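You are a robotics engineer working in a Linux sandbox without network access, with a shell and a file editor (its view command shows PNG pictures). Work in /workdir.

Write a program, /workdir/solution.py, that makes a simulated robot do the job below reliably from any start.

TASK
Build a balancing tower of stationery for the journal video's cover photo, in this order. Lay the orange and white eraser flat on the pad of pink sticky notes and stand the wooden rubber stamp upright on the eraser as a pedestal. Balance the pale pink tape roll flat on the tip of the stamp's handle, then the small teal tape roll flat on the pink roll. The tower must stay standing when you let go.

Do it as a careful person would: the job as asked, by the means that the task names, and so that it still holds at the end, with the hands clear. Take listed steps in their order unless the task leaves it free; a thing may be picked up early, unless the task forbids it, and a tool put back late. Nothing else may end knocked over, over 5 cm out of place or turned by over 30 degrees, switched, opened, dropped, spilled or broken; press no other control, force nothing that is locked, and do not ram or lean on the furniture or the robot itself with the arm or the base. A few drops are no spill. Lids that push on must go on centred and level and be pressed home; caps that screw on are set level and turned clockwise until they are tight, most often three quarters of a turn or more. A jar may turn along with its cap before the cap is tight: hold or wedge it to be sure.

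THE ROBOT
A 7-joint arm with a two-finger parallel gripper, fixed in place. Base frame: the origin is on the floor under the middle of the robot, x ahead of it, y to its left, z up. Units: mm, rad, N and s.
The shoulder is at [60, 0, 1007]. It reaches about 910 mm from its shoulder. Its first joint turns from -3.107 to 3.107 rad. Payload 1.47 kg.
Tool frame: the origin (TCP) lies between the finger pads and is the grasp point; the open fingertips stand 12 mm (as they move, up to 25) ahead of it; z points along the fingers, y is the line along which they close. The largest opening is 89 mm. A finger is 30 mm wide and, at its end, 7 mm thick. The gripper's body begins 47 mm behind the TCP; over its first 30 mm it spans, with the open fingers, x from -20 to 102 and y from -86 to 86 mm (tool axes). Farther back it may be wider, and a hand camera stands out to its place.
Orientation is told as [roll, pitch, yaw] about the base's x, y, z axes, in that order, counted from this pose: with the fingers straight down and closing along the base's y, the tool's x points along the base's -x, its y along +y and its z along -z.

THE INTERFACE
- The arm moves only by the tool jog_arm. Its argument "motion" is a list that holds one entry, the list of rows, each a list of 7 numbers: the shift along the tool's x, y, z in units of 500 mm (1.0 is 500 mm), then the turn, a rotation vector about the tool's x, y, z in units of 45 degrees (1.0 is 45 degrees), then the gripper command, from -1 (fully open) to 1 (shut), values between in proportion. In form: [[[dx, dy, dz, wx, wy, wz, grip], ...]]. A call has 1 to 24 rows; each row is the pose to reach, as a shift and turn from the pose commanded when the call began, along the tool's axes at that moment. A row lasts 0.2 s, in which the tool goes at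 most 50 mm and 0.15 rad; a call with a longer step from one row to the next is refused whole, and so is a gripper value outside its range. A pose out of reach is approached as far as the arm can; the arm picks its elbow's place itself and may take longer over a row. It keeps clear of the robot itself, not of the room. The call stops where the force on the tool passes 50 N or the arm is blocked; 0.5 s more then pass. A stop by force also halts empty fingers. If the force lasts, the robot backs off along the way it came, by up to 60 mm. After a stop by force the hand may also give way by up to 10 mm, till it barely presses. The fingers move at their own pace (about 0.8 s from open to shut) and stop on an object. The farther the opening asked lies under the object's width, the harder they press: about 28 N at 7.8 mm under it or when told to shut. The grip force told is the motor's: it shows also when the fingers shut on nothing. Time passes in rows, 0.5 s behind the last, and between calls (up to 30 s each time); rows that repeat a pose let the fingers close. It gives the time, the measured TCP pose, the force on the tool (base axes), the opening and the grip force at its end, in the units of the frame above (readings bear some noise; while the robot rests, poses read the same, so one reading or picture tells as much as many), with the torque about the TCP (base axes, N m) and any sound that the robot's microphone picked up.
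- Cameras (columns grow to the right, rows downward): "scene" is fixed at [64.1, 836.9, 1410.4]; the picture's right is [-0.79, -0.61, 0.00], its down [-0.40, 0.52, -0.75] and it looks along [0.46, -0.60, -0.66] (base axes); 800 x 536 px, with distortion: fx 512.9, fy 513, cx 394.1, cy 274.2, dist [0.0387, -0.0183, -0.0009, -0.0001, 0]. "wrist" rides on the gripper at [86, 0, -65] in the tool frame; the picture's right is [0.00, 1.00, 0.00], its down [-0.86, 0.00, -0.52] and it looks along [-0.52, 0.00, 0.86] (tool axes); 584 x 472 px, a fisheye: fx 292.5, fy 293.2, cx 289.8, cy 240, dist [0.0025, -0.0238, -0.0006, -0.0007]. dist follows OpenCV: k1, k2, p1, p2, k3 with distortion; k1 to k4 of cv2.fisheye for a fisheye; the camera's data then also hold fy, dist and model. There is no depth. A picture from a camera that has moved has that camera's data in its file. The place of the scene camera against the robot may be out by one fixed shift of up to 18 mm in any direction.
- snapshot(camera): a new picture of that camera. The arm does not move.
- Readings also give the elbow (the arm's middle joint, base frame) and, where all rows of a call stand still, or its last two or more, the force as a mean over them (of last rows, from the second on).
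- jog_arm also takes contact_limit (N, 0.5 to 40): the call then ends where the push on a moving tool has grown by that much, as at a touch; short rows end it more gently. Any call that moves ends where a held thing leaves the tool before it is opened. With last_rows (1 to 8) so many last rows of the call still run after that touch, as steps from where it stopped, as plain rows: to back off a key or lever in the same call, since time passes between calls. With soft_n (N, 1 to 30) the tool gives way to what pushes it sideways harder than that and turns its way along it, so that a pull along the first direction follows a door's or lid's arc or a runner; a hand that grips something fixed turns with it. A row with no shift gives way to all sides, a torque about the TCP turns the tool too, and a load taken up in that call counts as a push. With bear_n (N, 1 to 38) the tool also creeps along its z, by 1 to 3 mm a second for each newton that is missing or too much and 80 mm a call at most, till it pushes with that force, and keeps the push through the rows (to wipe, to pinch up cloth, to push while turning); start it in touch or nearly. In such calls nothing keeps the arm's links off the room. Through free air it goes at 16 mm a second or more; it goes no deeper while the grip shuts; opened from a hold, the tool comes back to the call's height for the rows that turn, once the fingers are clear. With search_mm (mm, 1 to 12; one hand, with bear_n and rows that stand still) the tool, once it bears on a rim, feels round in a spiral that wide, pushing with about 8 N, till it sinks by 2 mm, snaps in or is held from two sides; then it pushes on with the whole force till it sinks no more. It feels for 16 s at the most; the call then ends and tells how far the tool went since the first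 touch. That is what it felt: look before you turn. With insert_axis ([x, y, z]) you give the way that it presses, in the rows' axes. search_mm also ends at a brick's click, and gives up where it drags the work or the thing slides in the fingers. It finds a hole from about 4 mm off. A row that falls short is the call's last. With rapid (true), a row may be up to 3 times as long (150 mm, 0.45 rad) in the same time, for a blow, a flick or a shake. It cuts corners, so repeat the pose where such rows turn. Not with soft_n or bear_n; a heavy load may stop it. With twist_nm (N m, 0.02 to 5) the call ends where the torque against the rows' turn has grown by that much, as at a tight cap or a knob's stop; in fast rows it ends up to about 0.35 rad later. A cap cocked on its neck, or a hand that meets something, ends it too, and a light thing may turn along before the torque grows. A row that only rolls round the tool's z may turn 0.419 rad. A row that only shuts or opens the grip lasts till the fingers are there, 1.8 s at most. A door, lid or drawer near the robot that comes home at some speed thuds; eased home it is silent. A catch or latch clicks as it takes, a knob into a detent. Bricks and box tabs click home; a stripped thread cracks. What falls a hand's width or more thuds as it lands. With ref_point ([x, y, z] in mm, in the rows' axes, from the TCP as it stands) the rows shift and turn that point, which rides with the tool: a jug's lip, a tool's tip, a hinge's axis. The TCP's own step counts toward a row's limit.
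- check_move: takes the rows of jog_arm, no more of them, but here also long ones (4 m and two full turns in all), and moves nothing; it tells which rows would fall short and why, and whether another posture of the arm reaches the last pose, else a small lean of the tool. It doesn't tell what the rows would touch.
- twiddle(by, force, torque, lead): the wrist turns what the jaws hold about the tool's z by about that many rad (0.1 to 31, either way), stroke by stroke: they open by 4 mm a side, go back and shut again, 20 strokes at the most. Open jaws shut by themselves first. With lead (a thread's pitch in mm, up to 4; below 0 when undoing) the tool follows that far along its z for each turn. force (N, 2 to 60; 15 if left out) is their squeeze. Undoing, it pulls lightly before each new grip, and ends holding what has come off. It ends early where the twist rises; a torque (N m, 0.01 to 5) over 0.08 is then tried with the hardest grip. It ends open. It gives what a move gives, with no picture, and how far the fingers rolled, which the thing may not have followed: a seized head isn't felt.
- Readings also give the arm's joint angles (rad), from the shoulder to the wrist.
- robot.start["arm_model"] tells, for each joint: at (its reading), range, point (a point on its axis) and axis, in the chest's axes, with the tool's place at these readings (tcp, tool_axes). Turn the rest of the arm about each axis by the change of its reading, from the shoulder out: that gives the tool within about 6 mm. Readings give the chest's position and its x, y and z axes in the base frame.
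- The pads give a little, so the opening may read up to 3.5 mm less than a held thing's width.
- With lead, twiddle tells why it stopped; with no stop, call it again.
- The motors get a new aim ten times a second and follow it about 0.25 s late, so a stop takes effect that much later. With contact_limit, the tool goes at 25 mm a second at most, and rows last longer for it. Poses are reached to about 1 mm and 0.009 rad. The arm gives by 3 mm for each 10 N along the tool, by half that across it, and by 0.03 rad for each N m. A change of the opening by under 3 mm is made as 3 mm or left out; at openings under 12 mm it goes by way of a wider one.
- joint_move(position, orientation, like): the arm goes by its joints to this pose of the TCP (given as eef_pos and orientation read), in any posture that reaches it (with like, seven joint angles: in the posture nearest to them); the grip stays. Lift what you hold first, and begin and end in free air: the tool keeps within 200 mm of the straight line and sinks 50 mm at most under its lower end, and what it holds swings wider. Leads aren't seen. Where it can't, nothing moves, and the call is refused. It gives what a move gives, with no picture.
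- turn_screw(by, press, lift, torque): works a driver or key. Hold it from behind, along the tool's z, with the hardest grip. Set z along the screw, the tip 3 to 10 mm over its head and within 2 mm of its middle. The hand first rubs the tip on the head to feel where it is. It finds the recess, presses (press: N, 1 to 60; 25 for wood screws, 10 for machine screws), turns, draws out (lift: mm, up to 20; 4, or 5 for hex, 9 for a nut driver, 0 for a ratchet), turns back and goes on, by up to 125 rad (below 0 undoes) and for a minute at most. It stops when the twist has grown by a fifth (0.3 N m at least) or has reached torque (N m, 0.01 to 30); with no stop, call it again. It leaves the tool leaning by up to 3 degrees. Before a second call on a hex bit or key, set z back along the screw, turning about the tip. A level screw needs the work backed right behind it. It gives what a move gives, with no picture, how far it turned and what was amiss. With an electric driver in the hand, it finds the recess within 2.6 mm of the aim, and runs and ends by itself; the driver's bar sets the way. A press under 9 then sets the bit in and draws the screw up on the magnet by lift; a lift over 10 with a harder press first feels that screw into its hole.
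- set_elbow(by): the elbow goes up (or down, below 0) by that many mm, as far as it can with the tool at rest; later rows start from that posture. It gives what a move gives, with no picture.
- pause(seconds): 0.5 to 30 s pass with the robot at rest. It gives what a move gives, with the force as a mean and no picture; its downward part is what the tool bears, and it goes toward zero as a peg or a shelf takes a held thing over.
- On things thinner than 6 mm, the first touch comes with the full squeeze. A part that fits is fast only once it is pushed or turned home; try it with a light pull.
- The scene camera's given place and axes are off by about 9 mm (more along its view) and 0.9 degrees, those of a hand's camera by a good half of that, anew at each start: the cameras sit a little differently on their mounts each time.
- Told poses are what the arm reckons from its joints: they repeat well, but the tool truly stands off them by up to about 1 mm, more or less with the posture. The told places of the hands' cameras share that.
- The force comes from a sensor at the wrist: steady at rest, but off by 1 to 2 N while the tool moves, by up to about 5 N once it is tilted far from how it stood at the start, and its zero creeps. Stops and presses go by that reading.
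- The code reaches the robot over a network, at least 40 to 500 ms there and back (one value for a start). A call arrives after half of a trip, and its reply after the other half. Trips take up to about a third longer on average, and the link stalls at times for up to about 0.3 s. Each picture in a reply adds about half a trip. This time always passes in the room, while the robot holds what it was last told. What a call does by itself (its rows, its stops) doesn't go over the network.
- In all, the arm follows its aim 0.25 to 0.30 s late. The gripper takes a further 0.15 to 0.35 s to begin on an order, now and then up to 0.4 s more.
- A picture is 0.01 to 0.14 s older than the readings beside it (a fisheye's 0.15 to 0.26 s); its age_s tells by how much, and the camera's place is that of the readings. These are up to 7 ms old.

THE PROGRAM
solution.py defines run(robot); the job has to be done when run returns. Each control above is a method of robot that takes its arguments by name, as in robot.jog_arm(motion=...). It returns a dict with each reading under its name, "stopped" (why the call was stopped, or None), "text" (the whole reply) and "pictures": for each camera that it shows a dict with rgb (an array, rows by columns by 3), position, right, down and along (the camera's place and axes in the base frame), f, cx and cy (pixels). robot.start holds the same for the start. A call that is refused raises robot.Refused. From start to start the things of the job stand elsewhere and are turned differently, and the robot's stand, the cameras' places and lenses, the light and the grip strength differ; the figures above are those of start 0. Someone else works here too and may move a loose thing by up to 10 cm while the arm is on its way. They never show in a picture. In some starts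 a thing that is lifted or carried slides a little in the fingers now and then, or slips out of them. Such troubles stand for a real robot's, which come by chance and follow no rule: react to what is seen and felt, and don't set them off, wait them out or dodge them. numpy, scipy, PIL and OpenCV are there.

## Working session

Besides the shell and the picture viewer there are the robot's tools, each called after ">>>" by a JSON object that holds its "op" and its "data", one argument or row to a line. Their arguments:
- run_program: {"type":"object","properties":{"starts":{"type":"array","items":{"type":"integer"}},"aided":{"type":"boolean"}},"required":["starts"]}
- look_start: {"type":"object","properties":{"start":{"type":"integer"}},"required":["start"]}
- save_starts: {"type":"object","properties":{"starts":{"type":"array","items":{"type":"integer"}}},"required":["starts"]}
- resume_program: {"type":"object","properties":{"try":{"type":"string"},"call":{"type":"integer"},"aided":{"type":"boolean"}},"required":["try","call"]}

Start 0 reads:
clock: 0.0
eef_pos: [476.5, 117.7, 983.8]
orientation: [0.0, 0.0, 0.0]
force: [0.0, 0.0, 0.0]
wrist_torque: [0.0, 0.0, 0.0]
width: 88.8
gripper_force: 0.1
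joint angles: [1.707, -0.525, -1.23, 2.11, -0.52, 1.265, -2.447]
elbow: [126.9, -124.0, 1269.1]
chest position: [0.1, -0.0, 1007.0]
chest axes: [[1.0, 0.0004, 0.0], [-0.0004, 1.0, 0.0], [0.0, 0.0, 1.0]]
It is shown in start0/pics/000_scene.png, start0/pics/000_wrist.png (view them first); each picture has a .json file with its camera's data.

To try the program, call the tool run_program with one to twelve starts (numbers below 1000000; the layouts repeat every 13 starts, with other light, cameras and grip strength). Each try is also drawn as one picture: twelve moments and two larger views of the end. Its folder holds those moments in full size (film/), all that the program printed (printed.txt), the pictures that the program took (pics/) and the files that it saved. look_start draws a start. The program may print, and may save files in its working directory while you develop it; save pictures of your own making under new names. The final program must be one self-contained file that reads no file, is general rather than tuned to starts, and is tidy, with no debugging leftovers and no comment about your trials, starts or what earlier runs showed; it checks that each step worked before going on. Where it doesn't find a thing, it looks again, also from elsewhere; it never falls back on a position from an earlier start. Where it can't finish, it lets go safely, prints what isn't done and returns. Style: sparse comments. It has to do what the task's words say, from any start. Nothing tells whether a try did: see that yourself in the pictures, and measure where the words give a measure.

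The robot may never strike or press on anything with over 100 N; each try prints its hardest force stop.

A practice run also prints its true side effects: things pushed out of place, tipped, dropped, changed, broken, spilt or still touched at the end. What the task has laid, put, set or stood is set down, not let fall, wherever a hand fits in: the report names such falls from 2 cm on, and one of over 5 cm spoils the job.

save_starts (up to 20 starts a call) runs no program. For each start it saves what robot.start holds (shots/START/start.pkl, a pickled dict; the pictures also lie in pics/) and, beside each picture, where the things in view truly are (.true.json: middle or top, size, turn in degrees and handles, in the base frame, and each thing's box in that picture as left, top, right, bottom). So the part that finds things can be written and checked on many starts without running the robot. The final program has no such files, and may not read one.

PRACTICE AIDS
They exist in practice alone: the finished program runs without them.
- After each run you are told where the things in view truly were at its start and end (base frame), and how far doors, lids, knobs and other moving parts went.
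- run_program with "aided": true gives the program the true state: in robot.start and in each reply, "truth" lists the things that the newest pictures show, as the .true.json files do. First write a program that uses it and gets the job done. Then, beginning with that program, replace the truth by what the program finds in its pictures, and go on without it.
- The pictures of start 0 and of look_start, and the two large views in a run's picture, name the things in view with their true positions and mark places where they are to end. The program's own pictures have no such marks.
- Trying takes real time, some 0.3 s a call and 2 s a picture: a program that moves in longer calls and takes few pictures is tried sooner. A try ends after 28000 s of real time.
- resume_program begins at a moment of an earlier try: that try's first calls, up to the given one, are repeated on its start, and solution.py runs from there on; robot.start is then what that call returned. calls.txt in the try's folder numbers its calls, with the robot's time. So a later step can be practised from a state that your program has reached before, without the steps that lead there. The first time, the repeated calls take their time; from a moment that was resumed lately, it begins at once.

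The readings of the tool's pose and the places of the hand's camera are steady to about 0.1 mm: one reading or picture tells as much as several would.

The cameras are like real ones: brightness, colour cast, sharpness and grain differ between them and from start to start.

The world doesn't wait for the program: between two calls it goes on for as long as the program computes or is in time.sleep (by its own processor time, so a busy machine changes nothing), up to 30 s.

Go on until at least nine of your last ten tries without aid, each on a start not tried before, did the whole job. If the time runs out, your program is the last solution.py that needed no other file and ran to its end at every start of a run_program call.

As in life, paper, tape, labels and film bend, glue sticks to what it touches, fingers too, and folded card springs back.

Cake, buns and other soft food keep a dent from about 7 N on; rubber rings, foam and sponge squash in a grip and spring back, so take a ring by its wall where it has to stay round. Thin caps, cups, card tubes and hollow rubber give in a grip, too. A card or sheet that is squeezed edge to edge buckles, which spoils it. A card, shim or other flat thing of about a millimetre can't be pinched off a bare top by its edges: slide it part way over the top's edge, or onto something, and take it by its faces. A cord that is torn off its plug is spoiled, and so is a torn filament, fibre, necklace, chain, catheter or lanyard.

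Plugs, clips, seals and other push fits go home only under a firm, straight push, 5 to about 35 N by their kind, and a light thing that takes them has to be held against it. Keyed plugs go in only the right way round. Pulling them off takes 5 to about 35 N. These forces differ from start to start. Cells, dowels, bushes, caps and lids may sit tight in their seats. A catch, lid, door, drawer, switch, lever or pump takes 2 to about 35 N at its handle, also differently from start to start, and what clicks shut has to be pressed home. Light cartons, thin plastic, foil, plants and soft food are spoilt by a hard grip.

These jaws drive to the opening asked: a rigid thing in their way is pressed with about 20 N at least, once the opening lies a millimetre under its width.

```bash
cd /workdir; ls -laR . | head -50; cat start0/pics/*.json; nproc; python3 -c "import cv2,scipy,numpy;print(cv2.__version__,scipy.__version__,numpy.__version__)"
```

```text
.:
total 16
drwxr-xr-x  4 agent agent 4096 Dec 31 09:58 .
drwxr-xr-x 22 root  root  4096 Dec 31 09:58 ..
drwxr-xr-x  2 agent agent 4096 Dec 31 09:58 pics
drwxr-xr-x  3 agent agent 4096 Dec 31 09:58 start0

./pics:
total 8
drwxr-xr-x 2 agent agent 4096 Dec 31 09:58 .
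drwxr-xr-x 4 agent agent 4096 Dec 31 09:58 ..

./start0:
total 12
drwxr-xr-x 3 agent agent 4096 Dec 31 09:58 .
drwxr-xr-x 4 agent agent 4096 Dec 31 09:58 ..
drwxr-xr-x 2 agent agent 4096 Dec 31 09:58 pics

./start0/pics:
total 972
drwxr-xr-x 2 agent agent   4096 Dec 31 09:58 .
drwxr-xr-x 3 agent agent   4096 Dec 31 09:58 ..
-rw-r--r-- 1 agent agent    275 Jan  1  1970 000_scene.json
-rw-r--r-- 1 agent agent 585446 Jan  1  1970 000_scene.png
-rw-r--r-- 1 agent agent    273 Jan  1  1970 000_wrist.json
-rw-r--r-- 1 agent agent 390228 Jan  1  1970 000_wrist.png
{"position": [64.1, 836.9, 1410.4], "right": [-0.7915, -0.6112, 0.0], "down": [-0.403, 0.5219, -0.7518], "along": [0.4595, -0.5951, -0.6594], "f": 512.9, "cx": 394.1, "cy": 274.2, "fy": 513.0, "dist": [0.0387, -0.0183, -0.0009, -0.0001, 0], "model": "radial", "age_s": 0.048}{"position": [390.5, 116.6, 1049.3], "right": [-0.0003, 1.0, -0.0016], "down": [0.8558, 0.0011, 0.5173], "along": [0.5173, -0.0012, -0.8558], "f": 292.5, "cx": 289.8, "cy": 240.0, "fy": 293.2, "dist": [0.0025, -0.0238, -0.0006, -0.0007], "model": "fisheye", "age_s": 0.245}2
4.12.0 1.16.1 2.3.5
```

View /workdir/start0/pics/000_scene.png

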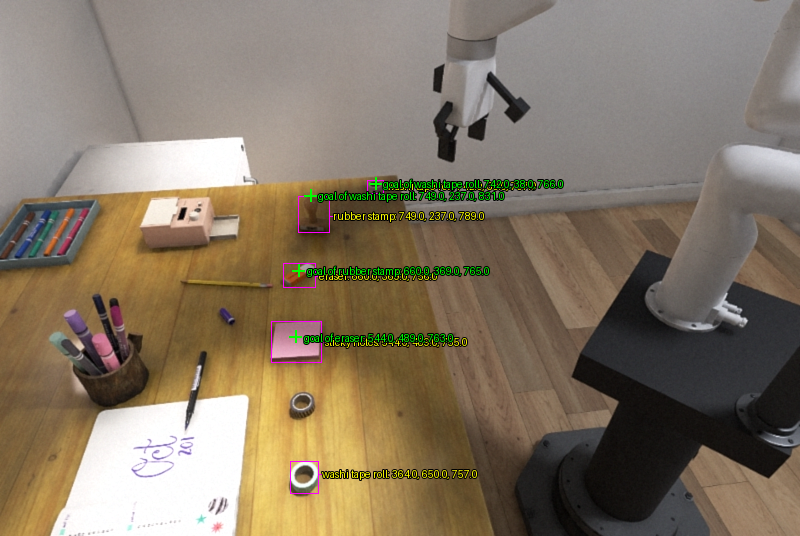

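View /workdir/start0/pics/000_wrist.png

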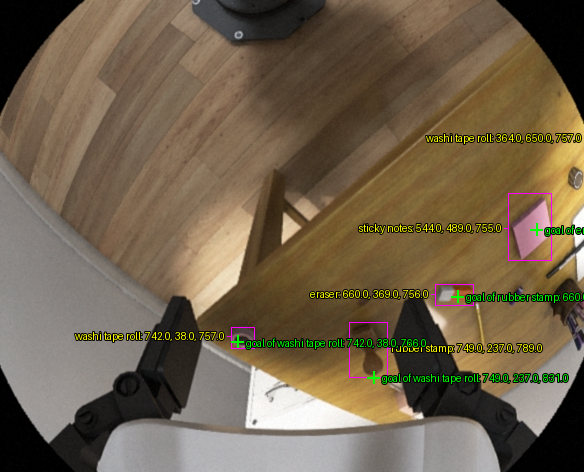

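>>> {"op": "save_starts", "data": {
  "starts": [0,1,2,3,4,5,6,7,8,9,10,11,12,13,14,15,16,17,18,19]
}}

```text
shots/0: start.pkl, pics/000_scene.true.json, pics/000_wrist.true.json
shots/1: start.pkl, pics/000_scene.true.json, pics/000_wrist.true.json
shots/2: start.pkl, pics/000_scene.true.json, pics/000_wrist.true.json
shots/3: start.pkl, pics/000_scene.true.json, pics/000_wrist.true.json
shots/4: start.pkl, pics/000_scene.true.json, pics/000_wrist.true.json
shots/5: start.pkl, pics/000_scene.true.json, pics/000_wrist.true.json
shots/6: start.pkl, pics/000_scene.true.json, pics/000_wrist.true.json
shots/7: start.pkl, pics/000_scene.true.json, pics/000_wrist.true.json
shots/8: start.pkl, pics/000_scene.true.json, pics/000_wrist.true.json
shots/9: start.pkl, pics/000_scene.true.json, pics/000_wrist.true.json
shots/10: start.pkl, pics/000_scene.true.json, pics/000_wrist.true.json
shots/11: start.pkl, pics/000_scene.true.json, pics/000_wrist.true.json
shots/12: start.pkl, pics/000_scene.true.json, pics/000_wrist.true.json
shots/13: start.pkl, pics/000_scene.true.json, pics/000_wrist.true.json
shots/14: start.pkl, pics/000_scene.true.json, pics/000_wrist.true.json
shots/15: start.pkl, pics/000_scene.true.json, pics/000_wrist.true.json
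shots/16: start.pkl, pics/000_scene.true.json, pics/000_wrist.true.json
shots/17: start.pkl, pics/000_scene.true.json, pics/000_wrist.true.json
shots/18: start.pkl, pics/000_scene.true.json, pics/000_wrist.true.json
shots/19: start.pkl, pics/000_scene.true.json, pics/000_wrist.true.json
```

```bash
cd /workdir; ls -R shots/0; cat shots/0/pics/000_scene.true.json; echo; cat shots/0/pics/000_wrist.true.json; python3 -c "
import pickle
d=pickle.load(open('shots/0/start.pkl','rb'))
for k,v in d.items():
    if k!='pictures': print(k,v)
for k,v in d['pictures'].items(): print(k,{a:(b if a!='rgb' else b.shape) for a,b in v.items()})
"; pip list 2>/dev/null; which gcc g++ cc; free -g
```

```text
shots/0:
pics
start.pkl

shots/0/pics:
000_scene.json
000_scene.png
000_scene.true.json
000_wrist.json
000_wrist.png
000_wrist.true.json
{"time_s": 0.0, "things": [{"name": "eraser", "centre": [660.0, 369.0, 756.0], "size": [62.0, 22.0, 12.0], "yaw": -94.0, "tilt": 0, "foot_top_z": [750.0, 762.0], "box": [283, 263, 315, 287]}, {"name": "sticky notes", "centre": [544.0, 489.0, 755.0], "size": [76.0, 76.0, 10.0], "yaw": 131.0, "tilt": 0, "foot_top_z": [750.0, 760.0], "box": [271, 321, 321, 362]}, {"name": "rubber stamp", "centre": [749.0, 237.0, 789.0], "size": [62.0, 32.0, 78.0], "yaw": -150.0, "tilt": 0, "foot_top_z": [750.0, 828.0], "handles": [[749.0, 237.0, 811.0]], "box": [298, 196, 329, 232]}, {"name": "washi tape roll", "centre": [742.0, 38.0, 757.0], "size": [35.0, 35.0, 15.0], "yaw": 79.0, "tilt": 0, "foot_top_z": [750.0, 765.0], "box": [367, 180, 383, 193]}, {"name": "washi tape roll", "centre": [364.0, 650.0, 757.0], "size": [35.0, 35.0, 15.0], "yaw": 79.0, "tilt": 0, "foot_top_z": [750.0, 765.0], "box": [290, 461, 318, 493]}]}
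{"time_s": 0.0, "things": [{"name": "eraser", "centre": [660.0, 369.0, 756.0], "size": [62.0, 22.0, 12.0], "yaw": -94.0, "tilt": 0, "foot_top_z": [750.0, 762.0], "box": [435, 284, 473, 305]}, {"name": "sticky notes", "centre": [544.0, 489.0, 755.0], "size": [76.0, 76.0, 10.0], "yaw": 131.0, "tilt": 0, "foot_top_z": [750.0, 760.0], "box": [508, 193, 551, 260]}, {"name": "rubber stamp", "centre": [749.0, 237.0, 789.0], "size": [62.0, 32.0, 78.0], "yaw": -150.0, "tilt": 0, "foot_top_z": [750.0, 828.0], "handles": [[749.0, 237.0, 811.0]], "box": [349, 322, 387, 377]}, {"name": "washi tape roll", "centre": [742.0, 38.0, 757.0], "size": [35.0, 35.0, 15.0], "yaw": 79.0, "tilt": 0, "foot_top_z": [750.0, 765.0], "box": [231, 327, 254, 348]}, {"name": "washi tape roll", "centre": [364.0, 650.0, 757.0], "size": [35.0, 35.0, 15.0], "yaw": 79.0, "tilt": 0, "foot_top_z": [750.0, 765.0], "box": [590, 130, 600, 152]}]}stopped None
text clock: 0.0
eef_pos: [476.5, 117.7, 983.8]
orientation: [0.0, 0.0, 0.0]
force: [0.0, 0.0, 0.0]
wrist_torque: [0.0, 0.0, 0.0]
width: 88.8
gripper_force: 0.1
joint angles: [1.707, -0.525, -1.23, 2.11, -0.52, 1.265, -2.447]
elbow: [126.9, -124.0, 1269.1]
chest position: [0.1, -0.0, 1007.0]
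chest axes: [[1.0, 0.0004, 0.0], [-0.0004, 1.0, 0.0], [0.0, 0.0, 1.0]]
clock 0.0
eef_pos [476.5, 117.7, 983.8]
orientation [0.0, 0.0, 0.0]
force [0.0, 0.0, 0.0]
wrist_torque [0.0, 0.0, 0.0]
width 88.8
gripper_force 0.1
joint angles [1.707, -0.525, -1.23, 2.11, -0.52, 1.265, -2.447]
elbow [126.9, -124.0, 1269.1]
chest position [0.1, -0.0, 1007.0]
chest axes [[1.0, 0.0004, 0.0], [-0.0004, 1.0, 0.0], [0.0, 0.0, 1.0]]
arm_model {'at': [1.70763, -0.52569, -1.23063, 2.1101, -0.51976, 1.26536, -2.44625], 'range': [[-3.05433, 3.05433], [-2.02458, 2.05949], [-3.05433, 3.05433], [-0.05236, 3.15905], [-3.05433, 3.05433], [-1.65806, 3.10669], [-3.05433, 3.05433]], 'point': [[60.0, 0.0, 0.0], [60.0, 0.0, 0.0], [80.1, -145.7, 253.4], [127.0, -123.9, 262.2], [418.0, 68.8, 223.5], [418.0, 68.8, 223.5], [476.4, 117.4, 126.5]], 'axis': [[0.0, 0.0, 1.0], [-0.9907, -0.1364, 0.0], [0.0684, -0.4972, 0.8649], [-0.4417, 0.7622, 0.4731], [0.7324, 0.611, -0.3005], [-0.6407, 0.7678, -0.0007], [0.0006, -0.0004, -1.0]], 'slides': [False, False, False, False, False, False, False], 'tcp': [476.5, 117.4, -23.3], 'tool_axes': [[-1.0, 0.0, -0.0006], [0.0, 1.0, -0.0004], [0.0006, -0.0004, -1.0]]}
scene {'position': array([  64.1,  836.9, 1410.4]), 'right': array([-0.7915, -0.6112,  0.    ]), 'down': array([-0.403 ,  0.5219, -0.7518]), 'along': array([ 0.4595, -0.5951, -0.6594]), 'f': 512.9, 'cx': 394.1, 'cy': 274.2, 'fy': 513.0, 'dist': array([ 0.0387, -0.0183, -0.0009, -0.0001,  0.    ]), 'model': 'radial', 'age_s': 0.048, 'rgb': (536, 800, 3)}
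wrist {'position': array([ 390.5,  116.6, 1049.3]), 'right': array([-3.0e-04,  1.0e+00, -1.6e-03]), 'down': array([0.8558, 0.0011, 0.5173]), 'along': array([ 0.5173, -0.0012, -0.8558]), 'f': 292.5, 'cx': 289.8, 'cy': 240.0, 'fy': 293.2, 'dist': array([ 0.0025, -0.0238, -0.0006, -0.0007]), 'model': 'fisheye', 'age_s': 0.245, 'rgb': (472, 584, 3)}
               total        used        free      shared  buff/cache   available
Mem:               3           0           3           0           0           3
Swap:              0           0           0which: no gcc in (/usr/local/sbin:/usr/local/bin:/usr/sbin:/usr/bin:/sbin:/bin)
which: no g++ in (/usr/local/sbin:/usr/local/bin:/usr/sbin:/usr/bin:/sbin:/bin)
which: no cc in (/usr/local/sbin:/usr/local/bin:/usr/sbin:/usr/bin:/sbin:/bin)
```

```bash
cd /workdir; mkdir -p v; cat > m.py <<'E'
import pickle,json,numpy as np,cv2
ims=[]
for s in range(20):
    d=pickle.load(open(f'shots/{s}/start.pkl','rb'))
    print(s,d['eef_pos'],d['orientation'],d['pictures']['scene']['position'],d['pictures']['scene']['rgb'].shape, d['chest position'] if 'chest position' in d else '')
    ims.append(d['pictures']['scene']['rgb'][...,::-1])
for k in range(4):
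    a=ims[k*4:k*4+4]
    a=[cv2.resize(i,(800,536)) for i in a]
    cv2.imwrite(f'v/m{k}.png',np.vstack([np.hstack(a[:2]),np.hstack(a[2:])]))
E
python3 m.py
```

```text
0 [476.5, 117.7, 983.8] [0.0, 0.0, 0.0] [  64.1  836.9 1410.4] (536, 800, 3) [0.1, -0.0, 1007.0]
1 [361.9, 150.3, 1068.7] [0.0, 0.0, -0.002] [ 626.   862.7 1428.2] (536, 800, 3) [-0.0, -0.2, 1007.1]
2 [458.4, -65.3, 973.5] [0.0, 0.0, 0.002] [  32.9  848.3 1290.4] (536, 800, 3) [-0.2, -0.0, 1006.9]
3 [322.0, 412.8, 970.0] [0.0, 0.0, 0.0] [ 791.1 -287.8 1314.4] (536, 800, 3) [0.0, 0.1, 1007.1]
4 [448.8, 201.6, 976.7] [-0.004, -0.002, 0.005] [ 126.5  880.1 1339.6] (536, 800, 3) [-0.0, -0.0, 1007.0]
5 [85.4, 474.1, 1000.4] [0.0, 0.0, 0.0] [ 656.1  727.8 1510.2] (536, 800, 3) [-0.0, 0.1, 1007.1]
6 [461.3, -43.0, 980.3] [0.0, 0.0, 0.002] [1025.2   59.3 1297.1] (536, 800, 3) [0.0, -0.1, 1006.9]
7 [348.4, 314.7, 1030.9] [0.0, 0.0, 0.0] [ 850.8 -358.8 1346.3] (536, 800, 3) [-0.0, 0.2, 1007.0]
8 [431.9, 313.8, 1013.9] [0.0, 0.0, 0.0] [ 753.1  628.4 1548.2] (536, 800, 3) [0.1, -0.0, 1006.9]
9 [407.2, 229.3, 1049.8] [0.0, 0.0, 0.002] [-217.9  639.1 1358.6] (536, 800, 3) [-0.0, -0.1, 1007.1]
10 [460.9, 40.8, 980.3] [0.0, 0.0, 0.002] [ 184.5  730.  1595.7] (536, 800, 3) [-0.0, -0.1, 1007.0]
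11 [411.1, 340.9, 1071.4] [-0.002, 0.0, -0.002] [ 477.8 -319.  1495.4] (536, 800, 3) [0.1, -0.1, 1007.0]
12 [408.1, 217.8, 1045.2] [0.0, 0.0, 0.0] [1320.3  304.6 1437.9] (536, 800, 3) [0.0, -0.1, 1006.9]
13 [451.9, -102.4, 1005.5] [-0.002, 0.0, 0.003] [1102.9  223.  1445.7] (536, 800, 3) [-0.1, 0.1, 1007.0]
14 [231.7, 402.0, 1033.4] [0.0, 0.0, 0.002] [1126.6  279.6 1357.7] (536, 800, 3) [0.0, 0.0, 1007.1]
15 [195.9, 300.8, 973.8] [-0.002, 0.0, 0.0] [ 580.7 -249.  1363.4] (536, 800, 3) [-0.0, -0.0, 1007.2]
16 [309.0, 258.7, 994.2] [0.002, -0.002, 0.0] [ 875.1  692.  1440. ] (536, 800, 3) [-0.2, 0.0, 1007.1]
17 [461.9, 27.5, 997.5] [0.0, 0.0, 0.0] [ 697.9  645.7 1539.2] (536, 800, 3) [0.1, -0.3, 1007.0]
18 [137.8, 437.7, 1041.0] [0.002, 0.0, 0.0] [ 894.1  567.9 1403.7] (536, 800, 3) [-0.1, -0.1, 1007.0]
19 [456.1, -80.3, 1025.7] [0.0, 0.0, 0.002] [-122.   754.6 1380.2] (536, 800, 3) [-0.1, 0.1, 1007.2]
```

View /workdir/v/m0.png

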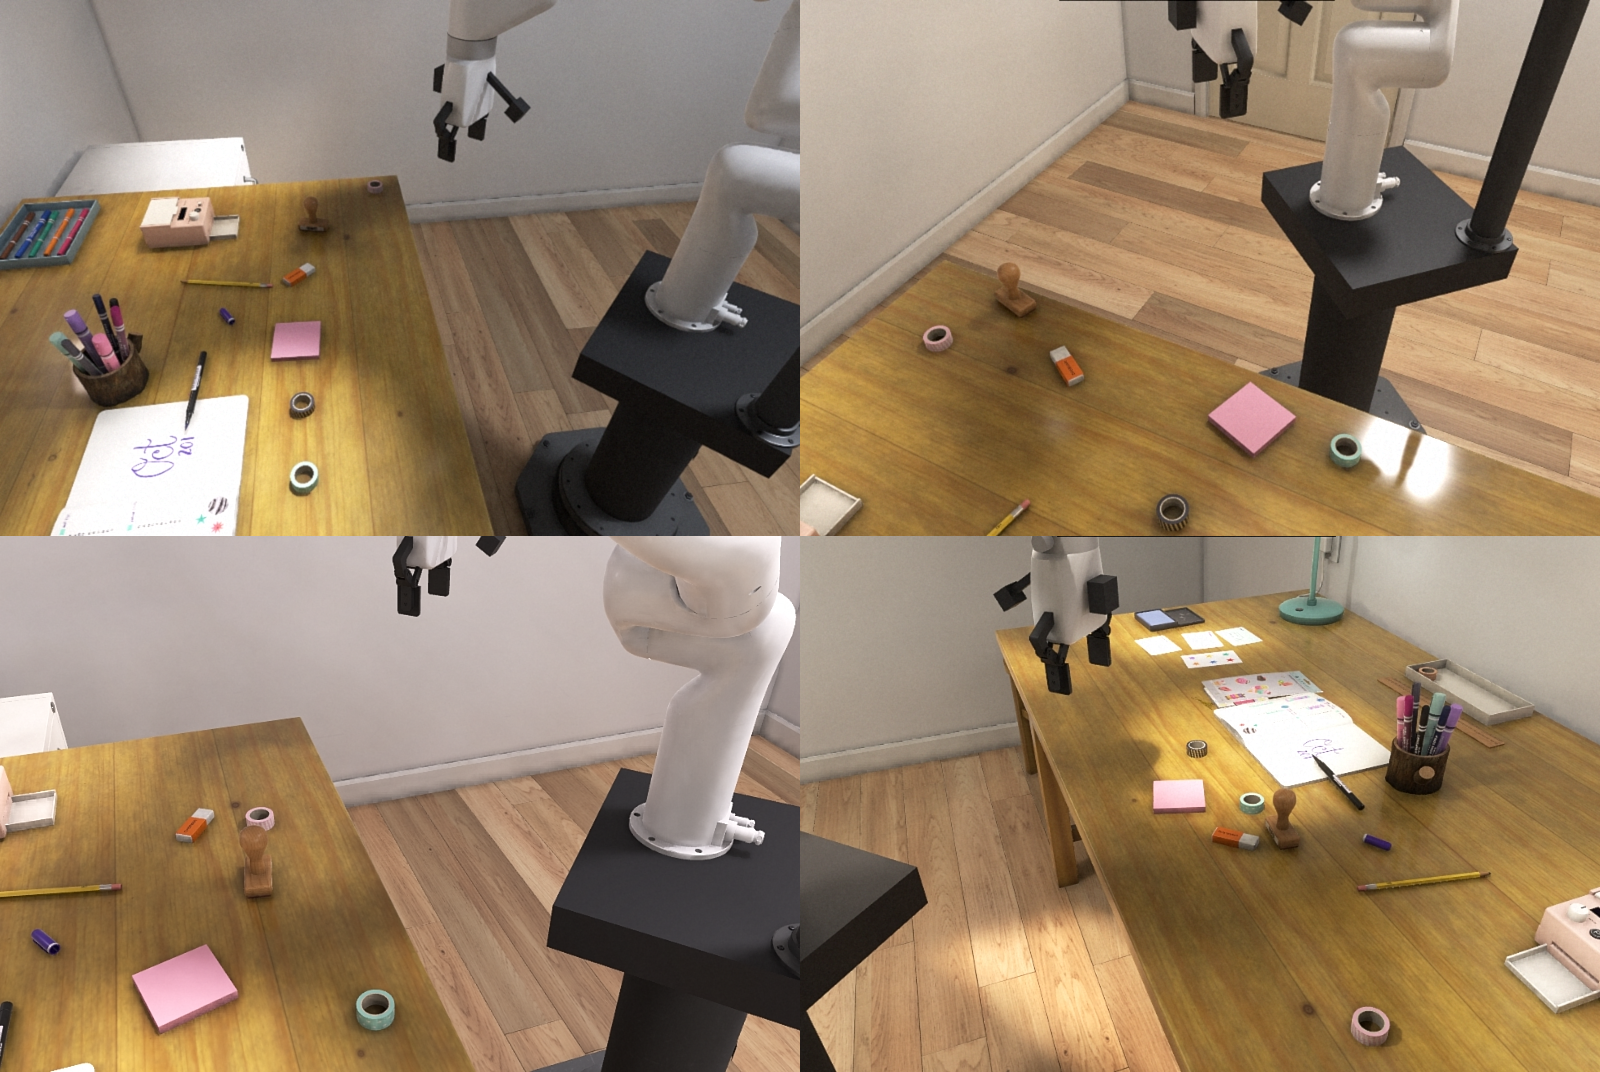

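View /workdir/v/m1.png

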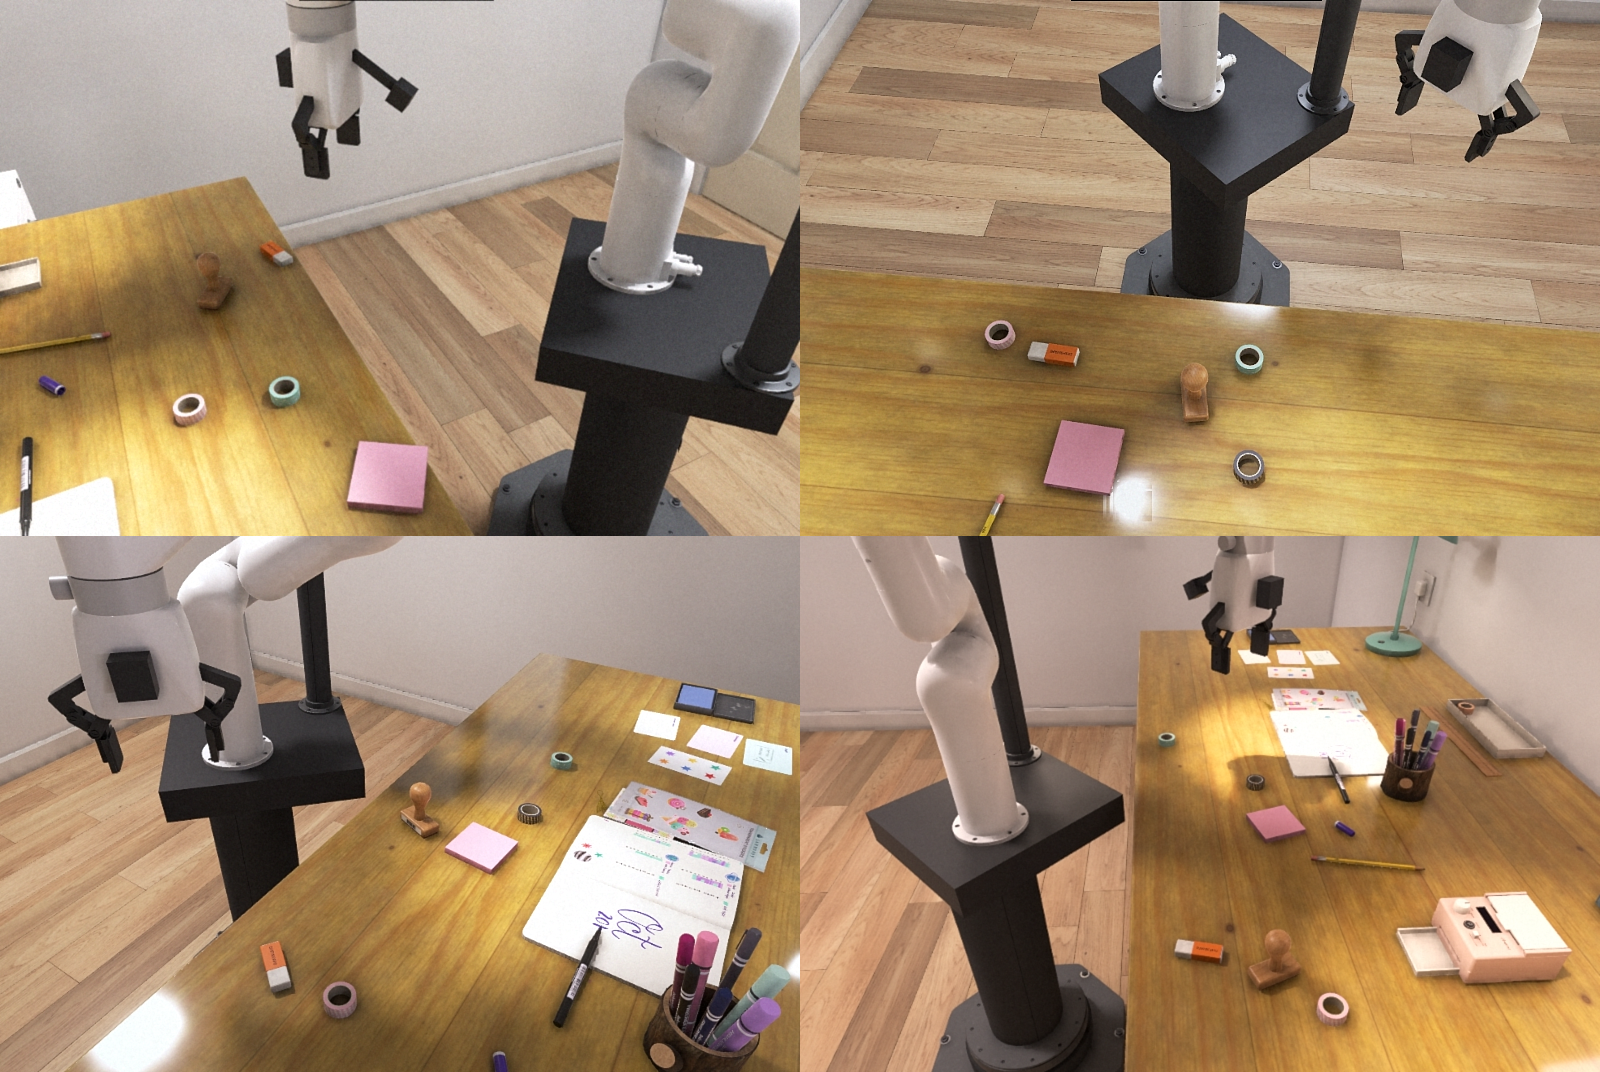

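View /workdir/v/m2.png

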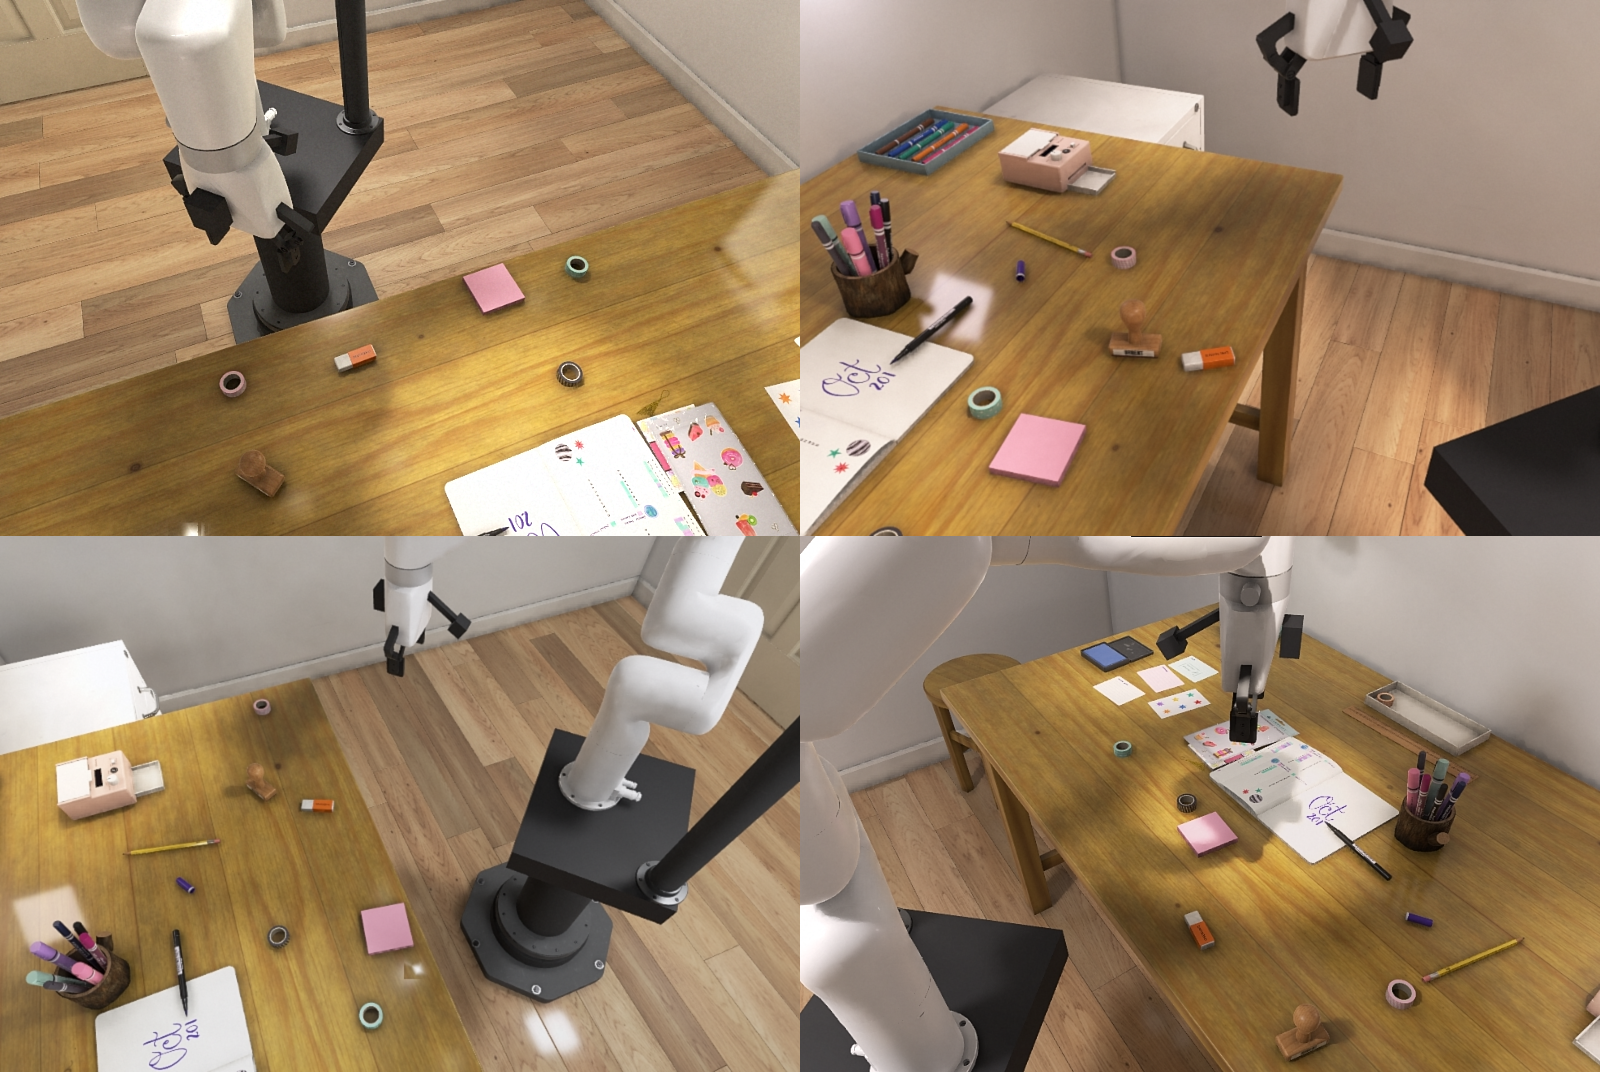

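View /workdir/v/m3.png

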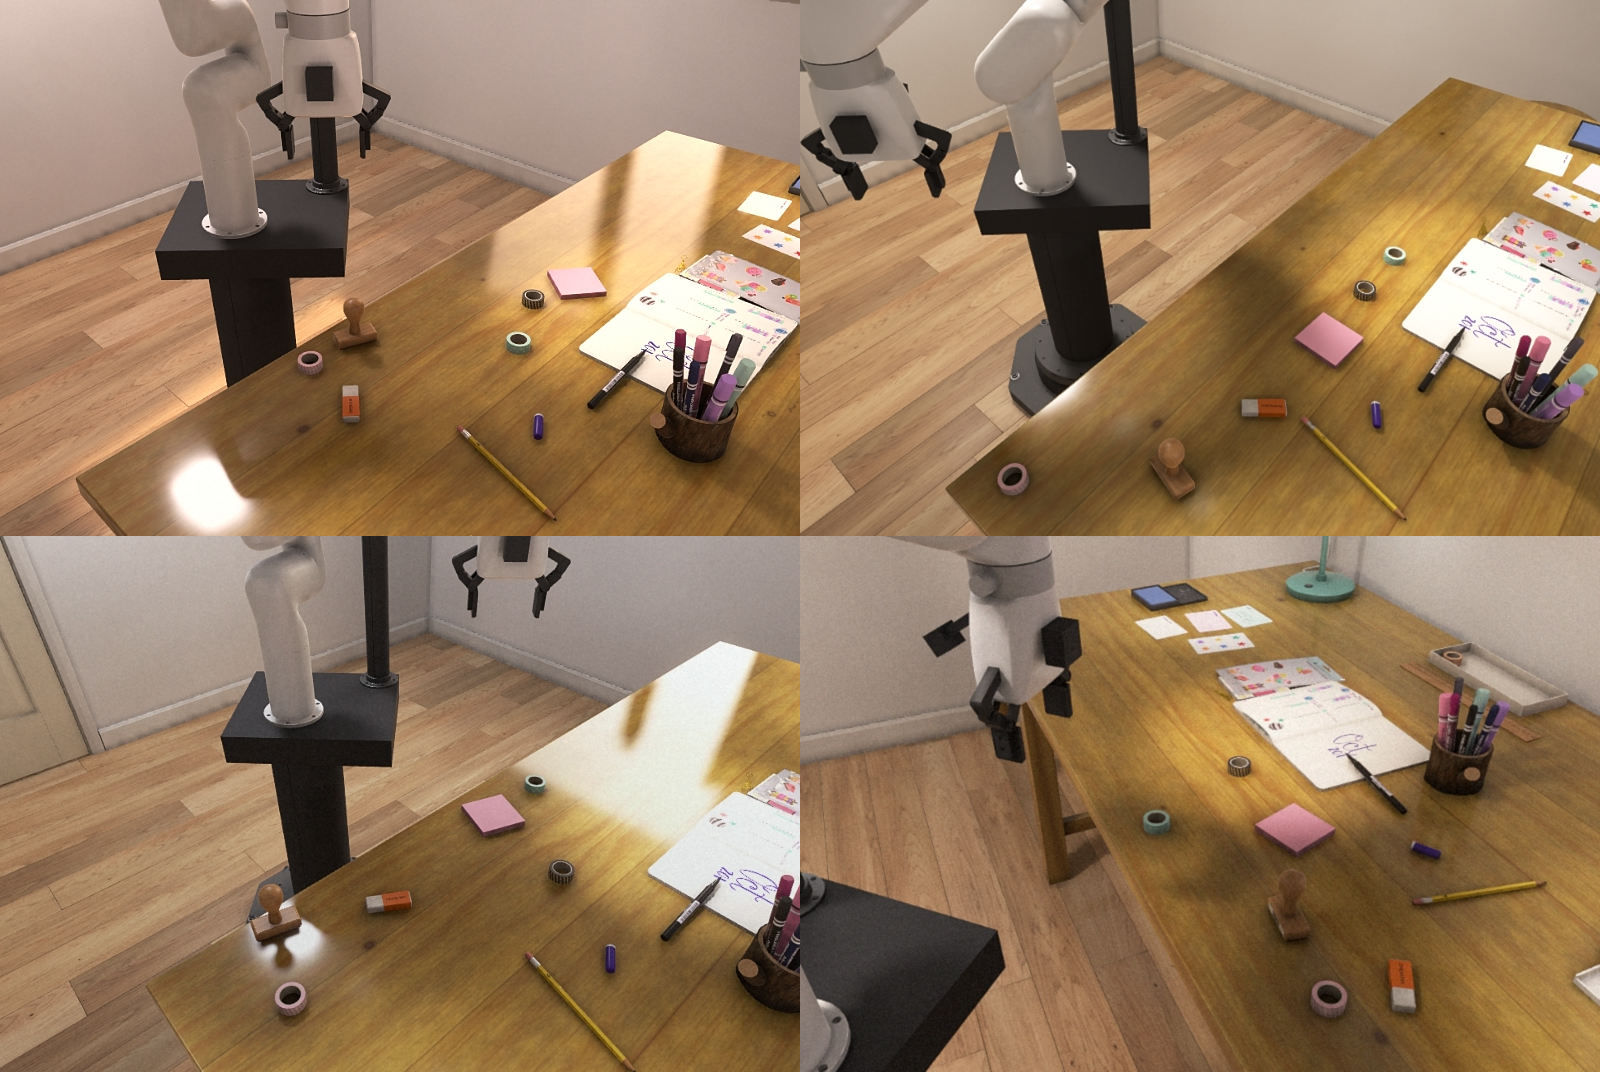

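```bash
cd /workdir; cat > t.py <<'E'
import pickle,json,numpy as np
for s in range(20):
    T={}
    for c in('scene','wrist'):
        for t in json.load(open(f'shots/{s}/pics/000_{c}.true.json'))['things']:
            k=(t['name'],tuple(t['centre']))
            T.setdefault(k,[t,''])[1]+=c[0]
    print(s,' | '.join(f"{t['name'][:6]} {[int(x) for x in t['centre']]} r{np.hypot(t['centre'][0]-60,t['centre'][1]):.0f} {[int(x) for x in t['size']]} {t['yaw']:.0f} {c}" for t,c in T.values()))
E
python3 t.py
```

```text
0 eraser [660, 369, 756] r704 [62, 22, 12] -94 sw | sticky [544, 489, 755] r688 [76, 76, 10] 131 sw | rubber [749, 237, 789] r729 [62, 32, 78] -150 sw | washi  [742, 38, 757] r683 [35, 35, 15] 79 sw | washi  [364, 650, 757] r718 [35, 35, 15] 79 sw
1 eraser [602, 240, 756] r593 [62, 22, 12] -77 sw | sticky [403, 398, 755] r525 [76, 76, 10] -65 sw | rubber [649, 94, 789] r596 [62, 32, 78] -61 sw | washi  [759, 135, 757] r712 [35, 35, 15] -177 sw | washi  [318, 477, 757] r542 [35, 35, 15] -128 sw
2 eraser [611, 287, 756] r621 [62, 22, 12] -78 sw | sticky [441, 506, 755] r633 [76, 76, 10] 61 sw | rubber [476, 339, 789] r537 [62, 32, 78] -54 sw | washi  [544, 241, 757] r541 [35, 35, 15] -56 sw | washi  [263, 451, 757] r495 [35, 35, 15] 163 swTraceback (most recent call last):
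  File "/workdir/t.py", line 8, in <module>
    print(s,' | '.join(f"{t['name'][:6]} {[int(x) for x in t['centre']]} r{np.hypot(t['centre'][0]-60,t['centre'][1]):.0f} {[int(x) for x in t['size']]} {t['yaw']:.0f} {c}" for t,c in T.values()))
            ~~~~~~~~~~^^^^^^^^^^^^^^^^^^^^^^^^^^^^^^^^^^^^^^^^^^^^^^^^^^^^^^^^^^^^^^^^^^^^^^^^^^^^^^^^^^^^^^^^^^^^^^^^^^^^^^^^^^^^^^^^^^^^^^^^^^^^^^^^^^^^^^^^^^^^^^^^^^^^^^^^^^^^^^^^^^^^^^^^^^^^^
  File "/workdir/t.py", line 8, in <genexpr>
    print(s,' | '.join(f"{t['name'][:6]} {[int(x) for x in t['centre']]} r{np.hypot(t['centre'][0]-60,t['centre'][1]):.0f} {[int(x) for x in t['size']]} {t['yaw']:.0f} {c}" for t,c in T.values()))
                                                                                                                                             ~^^^^^^^^
KeyError: 'size'
```

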